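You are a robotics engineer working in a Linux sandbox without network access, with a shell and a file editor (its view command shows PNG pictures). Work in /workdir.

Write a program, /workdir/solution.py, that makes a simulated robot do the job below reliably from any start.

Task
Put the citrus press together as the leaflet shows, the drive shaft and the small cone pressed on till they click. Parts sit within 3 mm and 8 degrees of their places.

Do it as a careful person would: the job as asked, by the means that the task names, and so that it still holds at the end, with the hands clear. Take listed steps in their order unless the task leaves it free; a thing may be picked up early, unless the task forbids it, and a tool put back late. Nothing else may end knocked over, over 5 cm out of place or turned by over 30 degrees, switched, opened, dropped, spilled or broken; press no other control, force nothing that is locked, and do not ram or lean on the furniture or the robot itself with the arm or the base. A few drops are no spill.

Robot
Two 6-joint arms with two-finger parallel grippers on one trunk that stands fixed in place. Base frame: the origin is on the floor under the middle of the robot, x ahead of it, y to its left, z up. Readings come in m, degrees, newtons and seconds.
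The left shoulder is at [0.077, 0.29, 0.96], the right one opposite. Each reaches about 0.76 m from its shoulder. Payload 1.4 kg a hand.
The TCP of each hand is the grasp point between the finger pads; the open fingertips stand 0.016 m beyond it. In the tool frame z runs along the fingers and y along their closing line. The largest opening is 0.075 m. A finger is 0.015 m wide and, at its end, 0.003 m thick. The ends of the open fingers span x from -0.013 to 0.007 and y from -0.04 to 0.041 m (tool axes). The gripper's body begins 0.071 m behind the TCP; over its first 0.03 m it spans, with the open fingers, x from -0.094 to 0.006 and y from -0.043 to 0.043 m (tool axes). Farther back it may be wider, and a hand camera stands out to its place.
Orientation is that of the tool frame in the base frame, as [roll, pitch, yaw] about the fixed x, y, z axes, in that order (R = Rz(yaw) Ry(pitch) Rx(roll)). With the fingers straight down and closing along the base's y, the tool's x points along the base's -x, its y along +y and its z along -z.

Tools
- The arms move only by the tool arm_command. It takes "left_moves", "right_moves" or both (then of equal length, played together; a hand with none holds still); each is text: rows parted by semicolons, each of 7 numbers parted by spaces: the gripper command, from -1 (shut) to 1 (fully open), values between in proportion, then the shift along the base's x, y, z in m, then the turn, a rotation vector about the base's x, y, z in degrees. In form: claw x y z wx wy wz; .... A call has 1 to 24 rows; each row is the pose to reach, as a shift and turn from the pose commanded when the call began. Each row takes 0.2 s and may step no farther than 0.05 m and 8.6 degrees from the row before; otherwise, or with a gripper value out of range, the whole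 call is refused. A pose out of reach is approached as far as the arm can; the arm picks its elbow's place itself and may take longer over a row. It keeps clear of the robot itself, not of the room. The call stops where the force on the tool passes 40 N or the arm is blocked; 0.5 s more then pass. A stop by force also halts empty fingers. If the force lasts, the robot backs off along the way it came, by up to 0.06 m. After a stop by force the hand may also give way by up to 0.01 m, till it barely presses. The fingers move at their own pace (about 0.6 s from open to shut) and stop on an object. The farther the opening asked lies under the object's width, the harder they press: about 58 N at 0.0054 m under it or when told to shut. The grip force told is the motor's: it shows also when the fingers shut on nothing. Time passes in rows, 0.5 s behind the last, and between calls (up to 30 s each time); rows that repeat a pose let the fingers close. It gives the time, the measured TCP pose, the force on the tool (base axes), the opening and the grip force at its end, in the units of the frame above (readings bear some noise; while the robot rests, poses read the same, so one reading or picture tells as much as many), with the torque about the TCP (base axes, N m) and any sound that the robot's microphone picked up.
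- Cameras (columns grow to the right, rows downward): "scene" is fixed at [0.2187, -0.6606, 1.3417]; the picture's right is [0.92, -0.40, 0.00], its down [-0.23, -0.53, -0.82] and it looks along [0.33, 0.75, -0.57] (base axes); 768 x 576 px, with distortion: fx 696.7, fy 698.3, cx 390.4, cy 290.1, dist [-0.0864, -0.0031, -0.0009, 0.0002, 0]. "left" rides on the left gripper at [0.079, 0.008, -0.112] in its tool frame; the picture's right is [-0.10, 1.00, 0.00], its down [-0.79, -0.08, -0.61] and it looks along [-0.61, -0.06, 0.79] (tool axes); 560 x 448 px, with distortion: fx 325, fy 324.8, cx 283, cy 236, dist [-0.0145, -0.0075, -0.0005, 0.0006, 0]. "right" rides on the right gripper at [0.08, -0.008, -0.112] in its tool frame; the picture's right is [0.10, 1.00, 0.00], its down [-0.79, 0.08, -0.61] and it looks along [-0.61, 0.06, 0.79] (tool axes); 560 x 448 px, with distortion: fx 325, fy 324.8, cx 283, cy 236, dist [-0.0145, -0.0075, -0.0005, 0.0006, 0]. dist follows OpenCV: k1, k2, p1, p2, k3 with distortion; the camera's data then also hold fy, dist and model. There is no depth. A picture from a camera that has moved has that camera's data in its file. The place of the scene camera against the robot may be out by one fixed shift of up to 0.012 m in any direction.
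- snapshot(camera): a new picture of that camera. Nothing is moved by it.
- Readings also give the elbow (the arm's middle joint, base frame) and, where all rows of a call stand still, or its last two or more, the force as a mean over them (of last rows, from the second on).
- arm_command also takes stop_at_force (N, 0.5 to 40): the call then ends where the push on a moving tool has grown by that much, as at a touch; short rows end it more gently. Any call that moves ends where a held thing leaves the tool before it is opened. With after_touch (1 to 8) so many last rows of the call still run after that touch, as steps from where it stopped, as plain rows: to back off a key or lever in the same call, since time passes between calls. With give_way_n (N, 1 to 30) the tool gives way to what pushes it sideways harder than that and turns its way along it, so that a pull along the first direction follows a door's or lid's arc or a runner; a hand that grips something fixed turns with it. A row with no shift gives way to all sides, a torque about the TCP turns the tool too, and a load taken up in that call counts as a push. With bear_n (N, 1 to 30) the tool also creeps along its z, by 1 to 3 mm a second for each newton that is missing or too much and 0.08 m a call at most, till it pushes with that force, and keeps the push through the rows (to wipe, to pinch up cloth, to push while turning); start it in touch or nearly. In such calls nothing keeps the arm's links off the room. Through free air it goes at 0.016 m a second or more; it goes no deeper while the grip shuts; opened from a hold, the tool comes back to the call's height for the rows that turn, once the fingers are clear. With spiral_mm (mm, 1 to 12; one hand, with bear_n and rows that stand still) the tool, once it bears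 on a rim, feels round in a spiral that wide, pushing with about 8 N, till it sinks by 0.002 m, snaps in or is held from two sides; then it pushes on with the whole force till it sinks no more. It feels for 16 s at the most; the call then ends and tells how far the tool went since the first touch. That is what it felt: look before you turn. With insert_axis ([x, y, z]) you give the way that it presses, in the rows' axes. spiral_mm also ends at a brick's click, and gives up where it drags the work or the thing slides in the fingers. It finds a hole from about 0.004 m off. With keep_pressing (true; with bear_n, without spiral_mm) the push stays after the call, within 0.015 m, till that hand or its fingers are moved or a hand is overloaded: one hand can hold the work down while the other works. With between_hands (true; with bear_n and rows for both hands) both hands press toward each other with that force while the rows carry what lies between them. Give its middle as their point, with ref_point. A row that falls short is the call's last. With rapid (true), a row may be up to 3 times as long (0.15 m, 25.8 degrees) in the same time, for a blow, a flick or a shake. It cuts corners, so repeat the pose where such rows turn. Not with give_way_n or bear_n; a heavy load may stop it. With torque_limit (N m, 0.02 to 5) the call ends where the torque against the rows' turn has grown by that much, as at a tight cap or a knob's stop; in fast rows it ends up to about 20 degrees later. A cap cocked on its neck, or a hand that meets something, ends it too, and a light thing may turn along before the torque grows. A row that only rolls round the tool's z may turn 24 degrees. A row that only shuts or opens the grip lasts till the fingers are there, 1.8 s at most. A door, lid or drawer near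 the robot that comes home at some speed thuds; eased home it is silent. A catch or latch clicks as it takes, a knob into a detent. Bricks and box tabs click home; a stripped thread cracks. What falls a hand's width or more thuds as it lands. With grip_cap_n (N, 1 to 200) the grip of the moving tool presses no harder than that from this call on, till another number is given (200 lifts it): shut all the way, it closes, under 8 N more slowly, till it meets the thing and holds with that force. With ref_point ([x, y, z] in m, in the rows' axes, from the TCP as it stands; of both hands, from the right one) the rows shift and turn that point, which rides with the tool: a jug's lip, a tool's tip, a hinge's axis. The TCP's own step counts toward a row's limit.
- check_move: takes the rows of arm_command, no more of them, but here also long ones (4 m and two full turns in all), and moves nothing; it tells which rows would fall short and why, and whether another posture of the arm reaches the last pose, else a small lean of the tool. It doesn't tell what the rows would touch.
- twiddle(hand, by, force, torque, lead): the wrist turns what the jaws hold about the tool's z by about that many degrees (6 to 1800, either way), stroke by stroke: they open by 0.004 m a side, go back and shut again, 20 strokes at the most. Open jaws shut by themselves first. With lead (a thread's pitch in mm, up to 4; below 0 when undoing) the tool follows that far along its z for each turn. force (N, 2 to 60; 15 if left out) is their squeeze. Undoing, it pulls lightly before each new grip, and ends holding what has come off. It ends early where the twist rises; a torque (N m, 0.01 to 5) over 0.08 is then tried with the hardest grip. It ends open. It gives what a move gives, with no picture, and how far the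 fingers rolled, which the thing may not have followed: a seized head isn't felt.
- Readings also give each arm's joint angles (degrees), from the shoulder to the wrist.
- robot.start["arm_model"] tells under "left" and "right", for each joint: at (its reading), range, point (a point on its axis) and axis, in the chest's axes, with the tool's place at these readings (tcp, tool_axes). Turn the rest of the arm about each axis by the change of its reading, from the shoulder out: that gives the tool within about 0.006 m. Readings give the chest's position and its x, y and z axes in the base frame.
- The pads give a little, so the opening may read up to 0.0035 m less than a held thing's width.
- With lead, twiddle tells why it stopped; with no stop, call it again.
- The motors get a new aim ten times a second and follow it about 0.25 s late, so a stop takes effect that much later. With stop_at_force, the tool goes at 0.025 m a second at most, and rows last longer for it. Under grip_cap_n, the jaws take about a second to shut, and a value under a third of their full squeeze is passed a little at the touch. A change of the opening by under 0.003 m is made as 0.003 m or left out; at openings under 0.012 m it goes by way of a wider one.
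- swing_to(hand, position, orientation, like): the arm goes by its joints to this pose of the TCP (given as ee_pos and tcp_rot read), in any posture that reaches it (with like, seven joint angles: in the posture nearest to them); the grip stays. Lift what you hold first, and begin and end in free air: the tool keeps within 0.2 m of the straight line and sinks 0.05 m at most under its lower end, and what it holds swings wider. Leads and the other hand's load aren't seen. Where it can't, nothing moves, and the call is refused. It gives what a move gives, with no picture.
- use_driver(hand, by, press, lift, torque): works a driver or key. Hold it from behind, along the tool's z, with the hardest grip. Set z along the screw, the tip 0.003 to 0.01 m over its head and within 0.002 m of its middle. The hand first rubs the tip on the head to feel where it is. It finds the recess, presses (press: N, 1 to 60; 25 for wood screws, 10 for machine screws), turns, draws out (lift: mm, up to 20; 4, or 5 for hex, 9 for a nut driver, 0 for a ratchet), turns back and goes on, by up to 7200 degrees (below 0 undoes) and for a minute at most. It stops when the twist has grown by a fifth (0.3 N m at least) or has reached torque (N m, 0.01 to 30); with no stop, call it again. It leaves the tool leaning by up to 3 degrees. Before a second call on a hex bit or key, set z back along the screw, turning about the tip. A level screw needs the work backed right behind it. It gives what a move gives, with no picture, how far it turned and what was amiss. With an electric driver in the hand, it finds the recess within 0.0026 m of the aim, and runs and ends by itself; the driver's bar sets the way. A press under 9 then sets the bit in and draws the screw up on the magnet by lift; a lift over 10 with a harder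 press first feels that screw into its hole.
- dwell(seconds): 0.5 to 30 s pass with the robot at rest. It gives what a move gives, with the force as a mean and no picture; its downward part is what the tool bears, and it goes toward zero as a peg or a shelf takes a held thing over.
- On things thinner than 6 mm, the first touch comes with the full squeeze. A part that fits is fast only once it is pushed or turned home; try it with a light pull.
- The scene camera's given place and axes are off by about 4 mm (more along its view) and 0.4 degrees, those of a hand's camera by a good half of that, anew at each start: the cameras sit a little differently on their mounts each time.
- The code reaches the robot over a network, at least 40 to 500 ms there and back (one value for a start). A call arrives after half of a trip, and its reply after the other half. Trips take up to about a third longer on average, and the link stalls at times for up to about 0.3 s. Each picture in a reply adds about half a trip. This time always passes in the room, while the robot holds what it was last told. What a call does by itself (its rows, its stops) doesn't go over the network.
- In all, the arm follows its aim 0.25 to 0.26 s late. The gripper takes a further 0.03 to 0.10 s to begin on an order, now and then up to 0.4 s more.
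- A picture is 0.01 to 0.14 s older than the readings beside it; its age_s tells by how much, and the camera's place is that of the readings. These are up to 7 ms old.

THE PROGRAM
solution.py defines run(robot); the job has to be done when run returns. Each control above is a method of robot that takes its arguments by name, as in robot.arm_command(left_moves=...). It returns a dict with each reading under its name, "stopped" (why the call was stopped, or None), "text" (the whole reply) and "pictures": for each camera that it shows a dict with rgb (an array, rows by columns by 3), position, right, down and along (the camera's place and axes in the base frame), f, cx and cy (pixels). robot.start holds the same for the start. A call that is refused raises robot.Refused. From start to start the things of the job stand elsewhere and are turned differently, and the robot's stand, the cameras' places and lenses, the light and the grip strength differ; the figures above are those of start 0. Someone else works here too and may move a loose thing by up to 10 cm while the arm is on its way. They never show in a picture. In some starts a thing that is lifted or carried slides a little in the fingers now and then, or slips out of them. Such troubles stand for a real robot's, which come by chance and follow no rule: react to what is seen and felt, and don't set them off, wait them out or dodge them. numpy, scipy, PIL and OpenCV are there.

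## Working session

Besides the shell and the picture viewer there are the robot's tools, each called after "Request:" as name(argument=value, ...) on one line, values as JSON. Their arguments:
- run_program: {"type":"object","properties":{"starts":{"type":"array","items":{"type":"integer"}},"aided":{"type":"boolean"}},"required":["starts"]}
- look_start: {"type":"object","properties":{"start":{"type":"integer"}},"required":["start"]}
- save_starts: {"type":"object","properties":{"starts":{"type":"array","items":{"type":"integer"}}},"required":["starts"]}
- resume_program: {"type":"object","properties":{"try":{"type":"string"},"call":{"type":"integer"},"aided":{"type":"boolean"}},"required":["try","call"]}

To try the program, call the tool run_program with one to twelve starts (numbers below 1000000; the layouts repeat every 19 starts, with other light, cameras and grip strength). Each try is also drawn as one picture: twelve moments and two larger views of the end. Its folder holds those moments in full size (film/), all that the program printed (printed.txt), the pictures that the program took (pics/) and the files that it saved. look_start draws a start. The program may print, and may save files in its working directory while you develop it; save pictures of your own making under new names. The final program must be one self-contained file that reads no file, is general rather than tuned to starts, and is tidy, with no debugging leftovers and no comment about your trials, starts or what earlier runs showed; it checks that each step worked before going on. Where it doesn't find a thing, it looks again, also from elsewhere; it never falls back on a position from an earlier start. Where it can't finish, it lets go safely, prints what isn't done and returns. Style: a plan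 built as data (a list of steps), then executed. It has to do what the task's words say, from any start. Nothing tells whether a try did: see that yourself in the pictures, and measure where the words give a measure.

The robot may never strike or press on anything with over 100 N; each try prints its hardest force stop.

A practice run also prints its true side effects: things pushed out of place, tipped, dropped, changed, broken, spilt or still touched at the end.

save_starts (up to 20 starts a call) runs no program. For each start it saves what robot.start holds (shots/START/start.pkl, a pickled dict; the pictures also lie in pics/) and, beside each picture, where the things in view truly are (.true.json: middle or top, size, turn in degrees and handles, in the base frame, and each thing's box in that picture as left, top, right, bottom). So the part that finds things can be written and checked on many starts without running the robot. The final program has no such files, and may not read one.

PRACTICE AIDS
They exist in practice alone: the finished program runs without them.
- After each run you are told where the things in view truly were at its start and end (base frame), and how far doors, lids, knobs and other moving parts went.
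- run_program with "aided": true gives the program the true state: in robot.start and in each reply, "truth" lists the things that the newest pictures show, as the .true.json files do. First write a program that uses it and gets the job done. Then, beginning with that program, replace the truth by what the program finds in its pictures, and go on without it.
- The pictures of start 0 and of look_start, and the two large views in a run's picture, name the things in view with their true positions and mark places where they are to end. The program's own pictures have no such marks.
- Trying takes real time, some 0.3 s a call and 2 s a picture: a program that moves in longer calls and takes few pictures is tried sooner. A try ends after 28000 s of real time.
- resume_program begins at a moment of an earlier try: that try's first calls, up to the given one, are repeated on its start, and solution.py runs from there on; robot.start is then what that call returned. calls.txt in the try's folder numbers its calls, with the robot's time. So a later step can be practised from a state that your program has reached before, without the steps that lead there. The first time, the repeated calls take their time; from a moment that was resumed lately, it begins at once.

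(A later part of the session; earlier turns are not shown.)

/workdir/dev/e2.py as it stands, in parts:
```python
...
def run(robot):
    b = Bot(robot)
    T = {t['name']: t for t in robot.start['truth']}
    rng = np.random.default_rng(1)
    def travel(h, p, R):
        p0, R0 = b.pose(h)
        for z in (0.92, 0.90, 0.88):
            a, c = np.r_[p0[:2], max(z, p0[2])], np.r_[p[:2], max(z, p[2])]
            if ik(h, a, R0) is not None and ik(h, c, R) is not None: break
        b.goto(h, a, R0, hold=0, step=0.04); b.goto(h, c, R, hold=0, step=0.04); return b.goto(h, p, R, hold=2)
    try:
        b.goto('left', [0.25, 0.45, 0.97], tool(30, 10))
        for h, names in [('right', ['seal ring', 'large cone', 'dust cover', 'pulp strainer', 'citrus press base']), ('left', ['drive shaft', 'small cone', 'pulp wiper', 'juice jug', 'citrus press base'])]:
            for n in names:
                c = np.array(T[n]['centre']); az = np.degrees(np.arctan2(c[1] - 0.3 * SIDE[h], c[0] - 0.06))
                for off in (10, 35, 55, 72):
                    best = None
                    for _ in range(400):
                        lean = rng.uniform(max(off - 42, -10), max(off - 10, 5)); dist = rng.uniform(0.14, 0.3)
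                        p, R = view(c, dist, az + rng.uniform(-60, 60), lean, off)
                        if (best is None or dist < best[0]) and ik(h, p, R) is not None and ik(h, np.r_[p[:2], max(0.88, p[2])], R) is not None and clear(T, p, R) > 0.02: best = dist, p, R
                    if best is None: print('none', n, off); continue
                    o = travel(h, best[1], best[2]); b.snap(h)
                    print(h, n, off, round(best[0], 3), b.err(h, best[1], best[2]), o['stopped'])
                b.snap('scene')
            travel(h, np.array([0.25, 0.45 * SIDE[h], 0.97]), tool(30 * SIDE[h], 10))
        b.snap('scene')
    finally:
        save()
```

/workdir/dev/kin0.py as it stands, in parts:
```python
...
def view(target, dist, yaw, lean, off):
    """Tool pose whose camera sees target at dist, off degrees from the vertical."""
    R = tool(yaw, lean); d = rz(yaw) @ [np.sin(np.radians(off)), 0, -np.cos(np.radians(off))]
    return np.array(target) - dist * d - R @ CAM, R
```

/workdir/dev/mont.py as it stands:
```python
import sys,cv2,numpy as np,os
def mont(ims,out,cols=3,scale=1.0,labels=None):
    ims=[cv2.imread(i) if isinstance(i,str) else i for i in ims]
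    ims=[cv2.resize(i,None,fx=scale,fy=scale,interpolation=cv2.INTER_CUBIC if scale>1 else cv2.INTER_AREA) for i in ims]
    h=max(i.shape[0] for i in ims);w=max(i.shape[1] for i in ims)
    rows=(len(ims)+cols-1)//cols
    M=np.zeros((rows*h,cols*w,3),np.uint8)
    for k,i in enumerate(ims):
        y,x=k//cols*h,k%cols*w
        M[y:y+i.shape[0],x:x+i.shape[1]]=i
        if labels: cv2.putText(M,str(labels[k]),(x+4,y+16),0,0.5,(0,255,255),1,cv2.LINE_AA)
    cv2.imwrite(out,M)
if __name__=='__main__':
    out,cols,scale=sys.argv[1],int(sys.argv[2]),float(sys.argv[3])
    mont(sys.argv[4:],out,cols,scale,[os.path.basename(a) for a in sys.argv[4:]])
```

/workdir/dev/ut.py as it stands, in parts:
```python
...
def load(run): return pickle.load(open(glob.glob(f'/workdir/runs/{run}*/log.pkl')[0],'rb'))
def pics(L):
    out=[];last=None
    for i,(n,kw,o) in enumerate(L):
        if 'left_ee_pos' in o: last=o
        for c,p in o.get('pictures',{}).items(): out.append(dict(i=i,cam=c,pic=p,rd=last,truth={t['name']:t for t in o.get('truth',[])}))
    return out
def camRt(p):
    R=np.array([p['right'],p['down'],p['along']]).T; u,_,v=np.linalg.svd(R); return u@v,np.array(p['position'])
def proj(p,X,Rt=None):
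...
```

View /workdir/tmp/a.png

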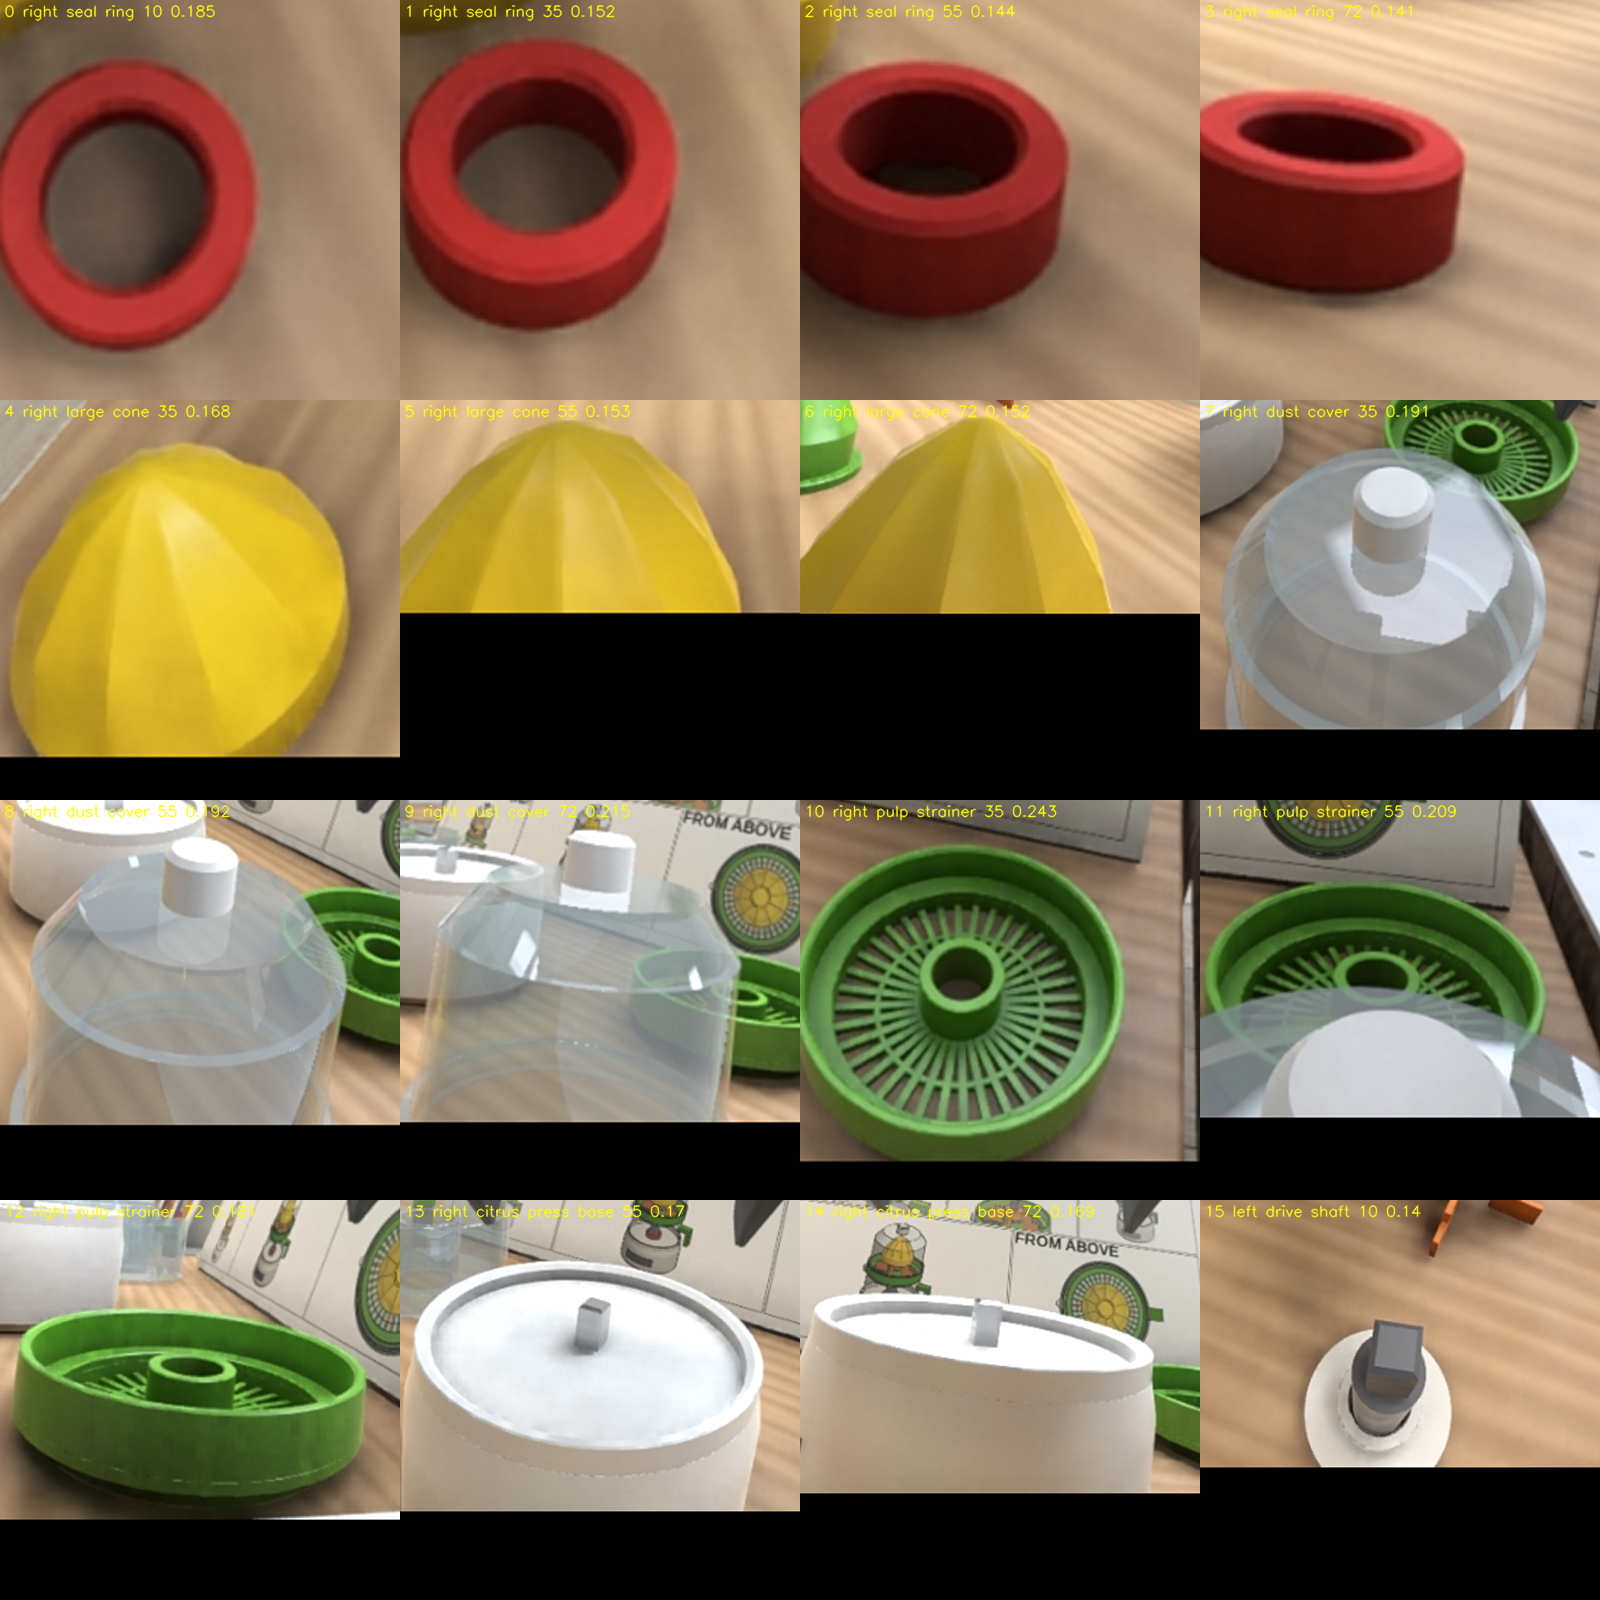

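View /workdir/tmp/b.png

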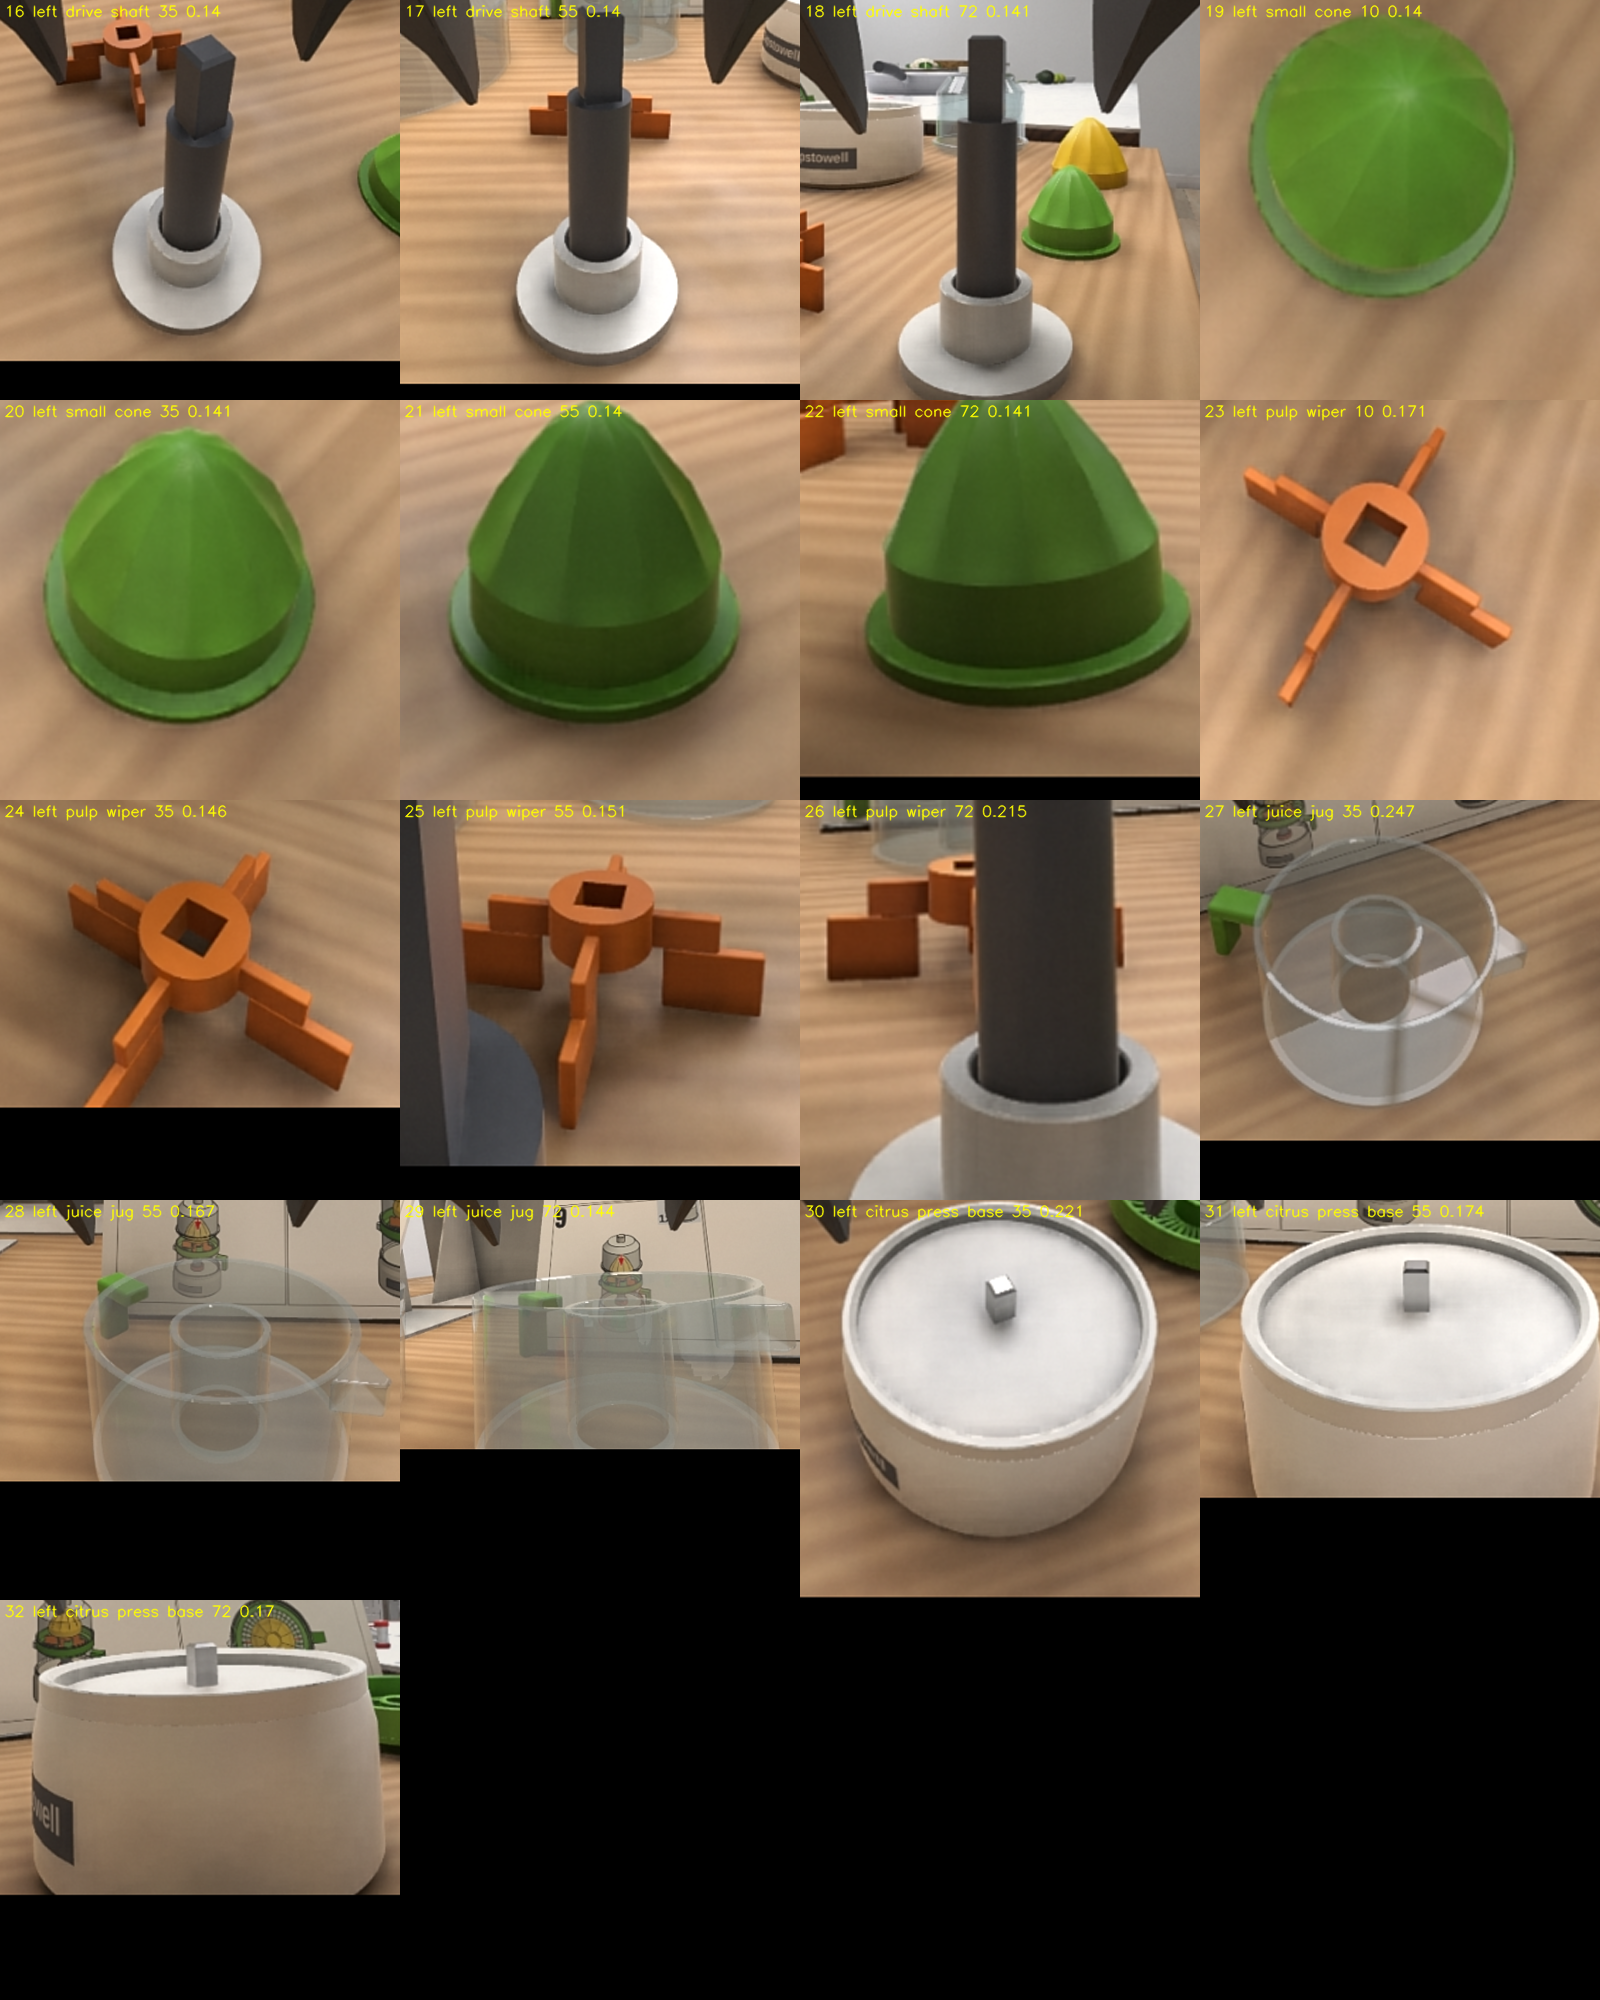

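```bash
cd /workdir
cat > dev/geo.py <<'E'
import numpy as np, cv2
from scipy.spatial.transform import Rotation as Rot
def rz(d):
    c, s = np.cos(np.radians(d)), np.sin(np.radians(d)); return np.array([[c, -s, 0], [s, c, 0], [0, 0, 1]])
class Shape:
    """profile rows (r,z,crease weight,outline weight of the next segment); boxes (x0,x1,half y,z0,z1,yaw,weight)"""
    def __init__(s, profile, boxes=(), clear=False):
        p = np.array(profile, float); s.rz = p[:, :2] / 1000; s.crease = p[:, 2]; s.outline = p[:, 3]; s.clear = clear
        d = np.diff(s.rz, axis=0); s.normal = np.c_[d[:, 1], -d[:, 0]] / np.linalg.norm(d, axis=1)[:, None]
        s.boxes = [(rz(a), np.array([x0 + x1, 0, z0 + z1]) / 2000, np.array([x1 - x0, 2 * y, z1 - z0]) / 2000, w) for x0, x1, y, z0, z1, a, w in boxes]
    def edges(s, eye, step):
        X, T, W, G = [], [], [], []
        for i in np.nonzero(s.crease)[0]:
            r, z = s.rz[i]; n = int(np.clip(2 * np.pi * r / step, 12, 90)); a = np.arange(n) * 2 * np.pi / n
            X.append(np.c_[r * np.cos(a), r * np.sin(a), np.full(n, z)]); T.append(np.c_[-np.sin(a), np.cos(a), 0 * a]); W.append(np.full(n, s.crease[i])); G.append(np.full(n, i))
        rho, phi = np.hypot(eye[0], eye[1]), np.arctan2(eye[1], eye[0])
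        for i in np.nonzero(s.outline)[0]:
            (r0, z0), (r1, z1), (nr, nz) = s.rz[i], s.rz[i + 1], s.normal[i]
            c = (r0 - nz * (eye[2] - z0) / nr) / rho
            if abs(c) >= 1: continue
            n = int(np.clip(np.hypot(r1 - r0, z1 - z0) / step, 1, 20)); f = (np.arange(n) + 0.5)[:, None] / n
            for a in (phi + np.arccos(c), phi - np.arccos(c)):
                A, B = np.array([r0 * np.cos(a), r0 * np.sin(a), z0]), np.array([r1 * np.cos(a), r1 * np.sin(a), z1])
                X.append(A + f * (B - A)); T.append(np.tile((B - A) / np.linalg.norm(B - A), (n, 1))); W.append(np.full(n, s.outline[i])); G.append(np.full(n, 100 + i))
        for b, (R, c, h, w) in enumerate(s.boxes):
            if not w: continue
            for k in range(3):
                n = int(np.clip(2 * h[k] / step * 1.5, 1, 16))
                if h[k] < 0.002: continue
                for u, v in ((1, 1), (1, -1), (-1, 1), (-1, -1)):
                    P = np.zeros((n, 3)); P[:, k] = (np.arange(n) + 1) / (n + 1) * 2 - 1; P[:, (k + 1) % 3] = u; P[:, (k + 2) % 3] = v
                    X.append((c + P * h) @ R.T); T.append(np.tile(R[:, k], (n, 1))); W.append(np.full(n, w)); G.append(np.full(n, 200 + b))
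        return [np.concatenate(v) for v in (X, T, W, G)]
    def hides(s, X, eye, gap=0.0006):
        D = eye - X; D = D / np.linalg.norm(D, axis=1)[:, None]; hit = np.zeros(len(X), bool)
        if s.clear: return hit
        xx, xd, dd = (X[:, :2] ** 2).sum(1), (X[:, :2] * D[:, :2]).sum(1), (D[:, :2] ** 2).sum(1)
        P = s.rz - 0.0002 * np.r_[s.normal[:1], s.normal[:-1] + s.normal[1:], s.normal[-1:]].clip(-1, 1)
        with np.errstate(all='ignore'):
            for (r0, z0), (r1, z1), nz in zip(P[:-1], P[1:], s.normal[:, 1]):
                if abs(nz) > 0.999:
                    t = (z0 - X[:, 2]) / D[:, 2]; r2 = xx + 2 * t * xd + t * t * dd
                    hit |= (t > gap) & (r2 > min(r0, r1) ** 2) & (r2 < max(r0, r1) ** 2)
                    continue
                k = (r1 - r0) / (z1 - z0); e, g = r0 + k * (X[:, 2] - z0), k * D[:, 2]
                a, b, c = dd - g * g, xd - e * g, xx - e * e; root = np.sqrt(b * b - a * c)
                for t in ((-b + root) / a, (-b - root) / a):
                    z = X[:, 2] + t * D[:, 2]; hit |= (t > gap) & (z > min(z0, z1)) & (z < max(z0, z1))
            for R, c, h, _ in s.boxes:
                o, d = X @ R - c, D @ R; t0, t1 = (0.0002 - h - o) / d, (h - 0.0002 - o) / d
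                hit |= np.minimum(t0, t1).max(1).clip(0) < np.maximum(t0, t1).min(1)
        return hit
class View:
    def __init__(s, pic):
        s.pic = pic; s.rgb = pic['rgb']; s.img = cv2.GaussianBlur(s.rgb.astype(np.float32), (0, 0), 0.6)
        s.R = Rot.from_matrix(np.array([pic['right'], pic['down'], pic['along']]).T).as_matrix(); s.t = np.array(pic['position'], float)
        s.mask = np.zeros(s.rgb.shape[:2], bool)
    def pixel(s, X):
        q = (X - s.t) @ s.R; z = np.maximum(q[..., 2], 1e-3); x, y = q[..., 0] / z, q[..., 1] / z
        k1, k2, p1, p2 = s.pic['dist'][:4]; r2 = np.minimum(x * x + y * y, 2); g = 1 + k1 * r2 + k2 * r2 * r2
        return np.stack([s.pic['f'] * (x * g + 2 * p1 * x * y + p2 * (r2 + 2 * x * x)) + s.pic['cx'], s.pic['fy'] * (y * g + p1 * (r2 + 2 * y * y) + 2 * p2 * x * y) + s.pic['cy']], -1)
    def open(s, uv):
        h, w = s.mask.shape; u, v = uv[..., 0], uv[..., 1]; ok = (u > 3) & (u < w - 4) & (v > 3) & (v < h - 4)
        return ok & ~s.mask[v.clip(0, h - 1).astype(int), u.clip(0, w - 1).astype(int)]
    def sample(s, uv):
        m = uv.reshape(len(uv), -1, 2).astype(np.float32)
        return cv2.remap(s.img, m[..., 0], m[..., 1], cv2.INTER_CUBIC, borderMode=cv2.BORDER_REPLICATE).reshape(*uv.shape[:-1], 3)
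def outline(view, name, scene, px=4):
    shape, R, t = scene[name]; d = np.linalg.norm(view.t - t)
    X, T, W, G = shape.edges((view.t - t) @ R, px * d / view.pic['f']); Xw = X @ R.T + t
    uv = view.pixel(Xw); ok = view.open(uv)
    if ok.sum() < 8: return None
    X, T, W, G, Xw = X[ok], T[ok], W[ok], G[ok], Xw[ok]; ok = np.ones(len(X), bool)
    for sh, R2, t2 in scene.values(): ok &= ~sh.hides((Xw - t2) @ R2, (view.t - t2) @ R2)
    if ok.sum() < 8: return None
    X, T, W, G, Xw = X[ok], T[ok], W[ok], G[ok], Xw[ok]
    uv = view.pixel(Xw); tan = view.pixel(Xw + 1e-4 * T @ R.T) - uv; tan /= np.linalg.norm(tan, axis=1)[:, None] + 1e-12
    return dict(X=X, W=W, G=G, uv=uv, n=np.c_[-tan[:, 1], tan[:, 0]])
def peaks(view, o, reach):
    k = np.arange(-reach - 1, reach + 1.1, 0.5); n = o['n']; tan = np.c_[n[:, 1], -n[:, 0]]
    P = sum(view.sample(o['uv'][:, None] + k[:, None] * n[:, None] + a * tan[:, None]) for a in (-1, 0, 1)) / 3
    g = np.linalg.norm(P[:, 2:] - P[:, :-2], axis=2); k = k[2:-2]
    a, b, c = g[:, :-2], g[:, 1:-1], g[:, 2:]
    top = (b > a) & (b >= c)
    return k + np.where(top, 0.25 * (a - c) / np.minimum(a - 2 * b + c, -1e-6), 0), np.where(top, b * b / (b * b + 64), 0) * np.sqrt(b / g.max(1, keepdims=True).clip(1e-6))
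def match(pos, strength, at, sigma):
    w = strength * np.exp(-0.5 * ((pos - at[:, None]) / sigma) ** 2); tot = w.sum(1)
    return (w * pos).sum(1) / (tot + 1e-9) - at, tot / (tot + 0.15)
def slope(view, Xw, n):
    uv = view.pixel(Xw); return np.stack([((view.pixel(Xw + 1e-5 * e) - uv) * n).sum(1) * 1e5 for e in np.eye(3)], 1)
def shift_map(view, o, reach):
    if not hasattr(view, 'gx'):
        im = cv2.GaussianBlur(view.img, (0, 0), 0.7); view.gx, view.gy = cv2.Sobel(im, -1, 1, 0) / 8, cv2.Sobel(im, -1, 0, 1) / 8
    h, w = view.mask.shape; k = np.arange(-reach, reach + 1); S = np.zeros((len(k), len(k)))
    for (u, v), n, wt in zip(np.rint(o['uv']).astype(int), o['n'], o['W']):
        ix = np.ix_((v + k).clip(0, h - 1), (u + k).clip(0, w - 1)); gx, gy = view.gx[ix], view.gy[ix]
        a = ((gx * n[0] + gy * n[1]) ** 2).sum(2); b = ((gx * n[1] - gy * n[0]) ** 2).sum(2)
        S += wt * a / (a + 4 * b + 36) * ~view.mask[ix]
    return S / o['W'].sum()
E
cat > dev/shapes.py <<'E'
from geo import Shape
SH = {
 'citrus press base': Shape([(53,0,0,0),(55,3,1,1),(55,32,0,1),(52.5,50,0,1),(52.5,55,1,0),(49,55,1,0),(49,50,1,0),(0,50,0,0)], [(-4,4,4,50,63,0,1)]),
 'seal ring': Shape([(14.75,0,1,1),(14.75,10.3,1,0),(10,10.5,1,0),(9.8,0,1,0)]),
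 'drive shaft': Shape([(0,0,0,0),(9,0,1,1),(9,66,1,0),(0,66,0,0)], [(-5.5,5.5,5.5,66,90.5,0,1)]),
 'shaft holder': Shape([(26,0,1,1),(26,4.5,1,0),(13.5,4.5,1,1),(13.5,22,1,0),(10.5,22,1,0),(10.5,5,0,0)]),
 'small cone': Shape([(24.5,0,1,0),(24.5,2.5,1,0),(21,2.5,1,1),(21,13,1,.3),(16,23,0,.3),(9,33,0,.3),(2,38,0,0),(0,38,0,0)]),
 'large cone': Shape([(29,0,1,1),(29,9,1,.3),(22,26,0,.3),(13,41,0,.3),(2,49.5,0,0),(0,49.5,0,0)]),
 'pulp wiper': Shape([(0,17,0,0),(11,17,1,1),(11,27,1,0),(0,27,0,0)], [b for a in (0,90,180,270) for b in ((11,24,1.5,15,24,a,1),(14,37,1.5,0,15,a,1))]+[(-6,6,6,26.9,27,0,1)]),
 'juice jug': Shape([(18.5,1,0,0),(48,0,1,1),(48,52,1,0),(46,52,1,0),(46,2,1,0),(18.5,2,1,1),(18.5,46,1,0),(16,46,1,0),(16,0,1,0)], [(48,70,8,42,48,0,1),(64,70,8,18,42,0,1)], clear=True),
 'pulp strainer': Shape([(45,0,1,0),(45,7,0,0),(51,7,1,1),(51,24,1,0),(48.5,24,1,0),(48.5,12,1,0),(43,12,1,0),(43,3,0,0),(13,3,1,1),(13,17,1,0),(10,17,1,0),(10,0,1,0)]),
 'dust cover': Shape([(51.5,0,1,0),(51.5,3,0,0),(47,3,1,1),(47,60,1,1),(34,77,1,0),(11,77,1,1),(11,92,1,0),(9,94,1,0),(0,94,0,0)], clear=True),
}
E
cat > dev/cal.py <<'E'
from ut import *
from geo import *
from shapes import SH
import ut
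def handmask(P,h):
    m=np.median([q['pic']['rgb'].max(2) for q in P if q['cam']==h],0)<75
    m=cv2.morphologyEx(m.astype(np.uint8),cv2.MORPH_CLOSE,np.ones((15,15)))
    return cv2.dilate(m,np.ones((9,9)))>0
def scene_of(T):
    return {n:(SH[n],rz(t['yaw']),np.array([*t['centre'][:2],0.745 if n=='drive shaft' else 0.74])-(rz(t['yaw'])@[0.005,0,0] if n=='juice jug' else 0)) for n,t in T.items() if n in SH}
def move(v,d):
    v.t=v.t+d[:3]; v.R=Rot.from_rotvec(d[3:]).as_matrix()@v.R
def coarse(v,sc,reach=28):
    A=[];b=[]
    for n in sc:
        o=outline(v,n,sc,6)
        if o is None or len(o['X'])<20: continue
        S=shift_map(v,o,reach); j,i=np.unravel_index(S.argmax(),S.shape)
        if S.max()<0.25: continue
        X=(o['X'].mean(0)@sc[n][1].T+sc[n][2])[None]
        for nn,d in (([1,0],i-reach),([0,1],j-reach)):
            g=slope(v,X,np.array([nn]))[0]; A.append(-np.r_[g,np.cross(X[0]-v.t,g)]); b.append(d)
    if not A: return
    A=np.array(A);b=np.array(b,float);w=np.ones(len(b))
    for s in (12,8,5,3,3,3):
        d=np.linalg.solve(A.T@(A*w[:,None])/4+np.diag(1/np.array([.008]*3+[.05]*3)**2),A.T@(w*b)/4); r=(b-A@d).reshape(-1,2); w=np.repeat(1/(1+(r**2).sum(1)/s**2)**2,2)
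    move(v,d)
def rows(v,sc,reach,sigma):
    for n in sc:
        o=outline(v,n,sc)
        if o is None: continue
        pos,st=peaks(v,o,reach); r,w=match(pos,st,np.zeros(len(pos)),sigma)
        Xw=o['X']@sc[n][1].T+sc[n][2]; g=slope(v,Xw,o['n'])
        yield n,o,r,w*o['W'],g,Xw
def fine(v,sc,sig=(3,3,2,2,1.5,1.5,1,1,1,1)):
    for s in sig:
        H=np.diag(1/np.array([.004]*3+[.02]*3)**2);B=np.zeros(6)
        for n,o,r,w,g,Xw in rows(v,sc,int(2.5*s+1),s):
            J=-np.c_[g,np.cross(Xw-v.t,g)]; H+=J.T@(J*w[:,None])/s**2; B+=J.T@(w*r)/s**2
        move(v,np.linalg.solve(H,B))
def draw(v,sc,name=None,size=500,zoom=None):
    if name is None: M=np.array([[1.,0,0],[0,1,0]]);dim=v.rgb.shape[1::-1]
    else:
        o=outline(v,name,sc); lo,hi=o['uv'].min(0),o['uv'].max(0); c=(lo+hi)/2; k=zoom or size/((hi-lo).max()+14); k*=-1 if v.rgb.shape[0]<500 else 1
        M=np.array([[k,0,size/2-k*c[0]],[0,k,size/2-k*c[1]]]);dim=(size,size)
    im=cv2.warpAffine(np.ascontiguousarray(v.rgb[:,:,::-1]),M,dim,flags=cv2.INTER_CUBIC)
    for n in sc:
        o=outline(v,n,sc)
        if o is None: continue
        for p in o['uv']@M[:,:2].T+M[:,2]: cv2.circle(im,tuple(np.int32(p*16)),16 if name else 8,(255,0,255) if n!='seal ring' else (255,255,0),-1,cv2.LINE_AA,4)
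    return im
E
cat > tmp/f.py <<'E'
import sys; sys.path.insert(0,'dev')
from cal import *
out=[]
for run in ['003','004']:
    P=pics(load(run)); M={h:handmask(pics(load('004')),h) for h in('left','right')}
    T={}
    for q in P[::-1]: T.update(q['truth'])
    for q in P:
        T.update(q['truth']); sc=scene_of(T); v=View(q['pic'])
        if q['cam']!='scene': v.mask=M[q['cam']]
        if run=='004':
            s,R,t=sc['citrus press base']; sc['citrus press base']=(s,rz(-85),t)
        coarse(v,sc);coarse(v,sc,10);fine(v,sc)
        out.append((run,q,v,sc))
pickle.dump(out,open('tmp/views.pkl','wb'))
H=[o for o in out if o[1]['cam']!='scene']
mont([draw(v,sc) for _,_,v,sc in H[::4]][:12],'tmp/a.png',3)
E
time python3 tmp/f.py
```

```text
real	0m38.164s
user	0m35.862s
sys	0m2.355s
```

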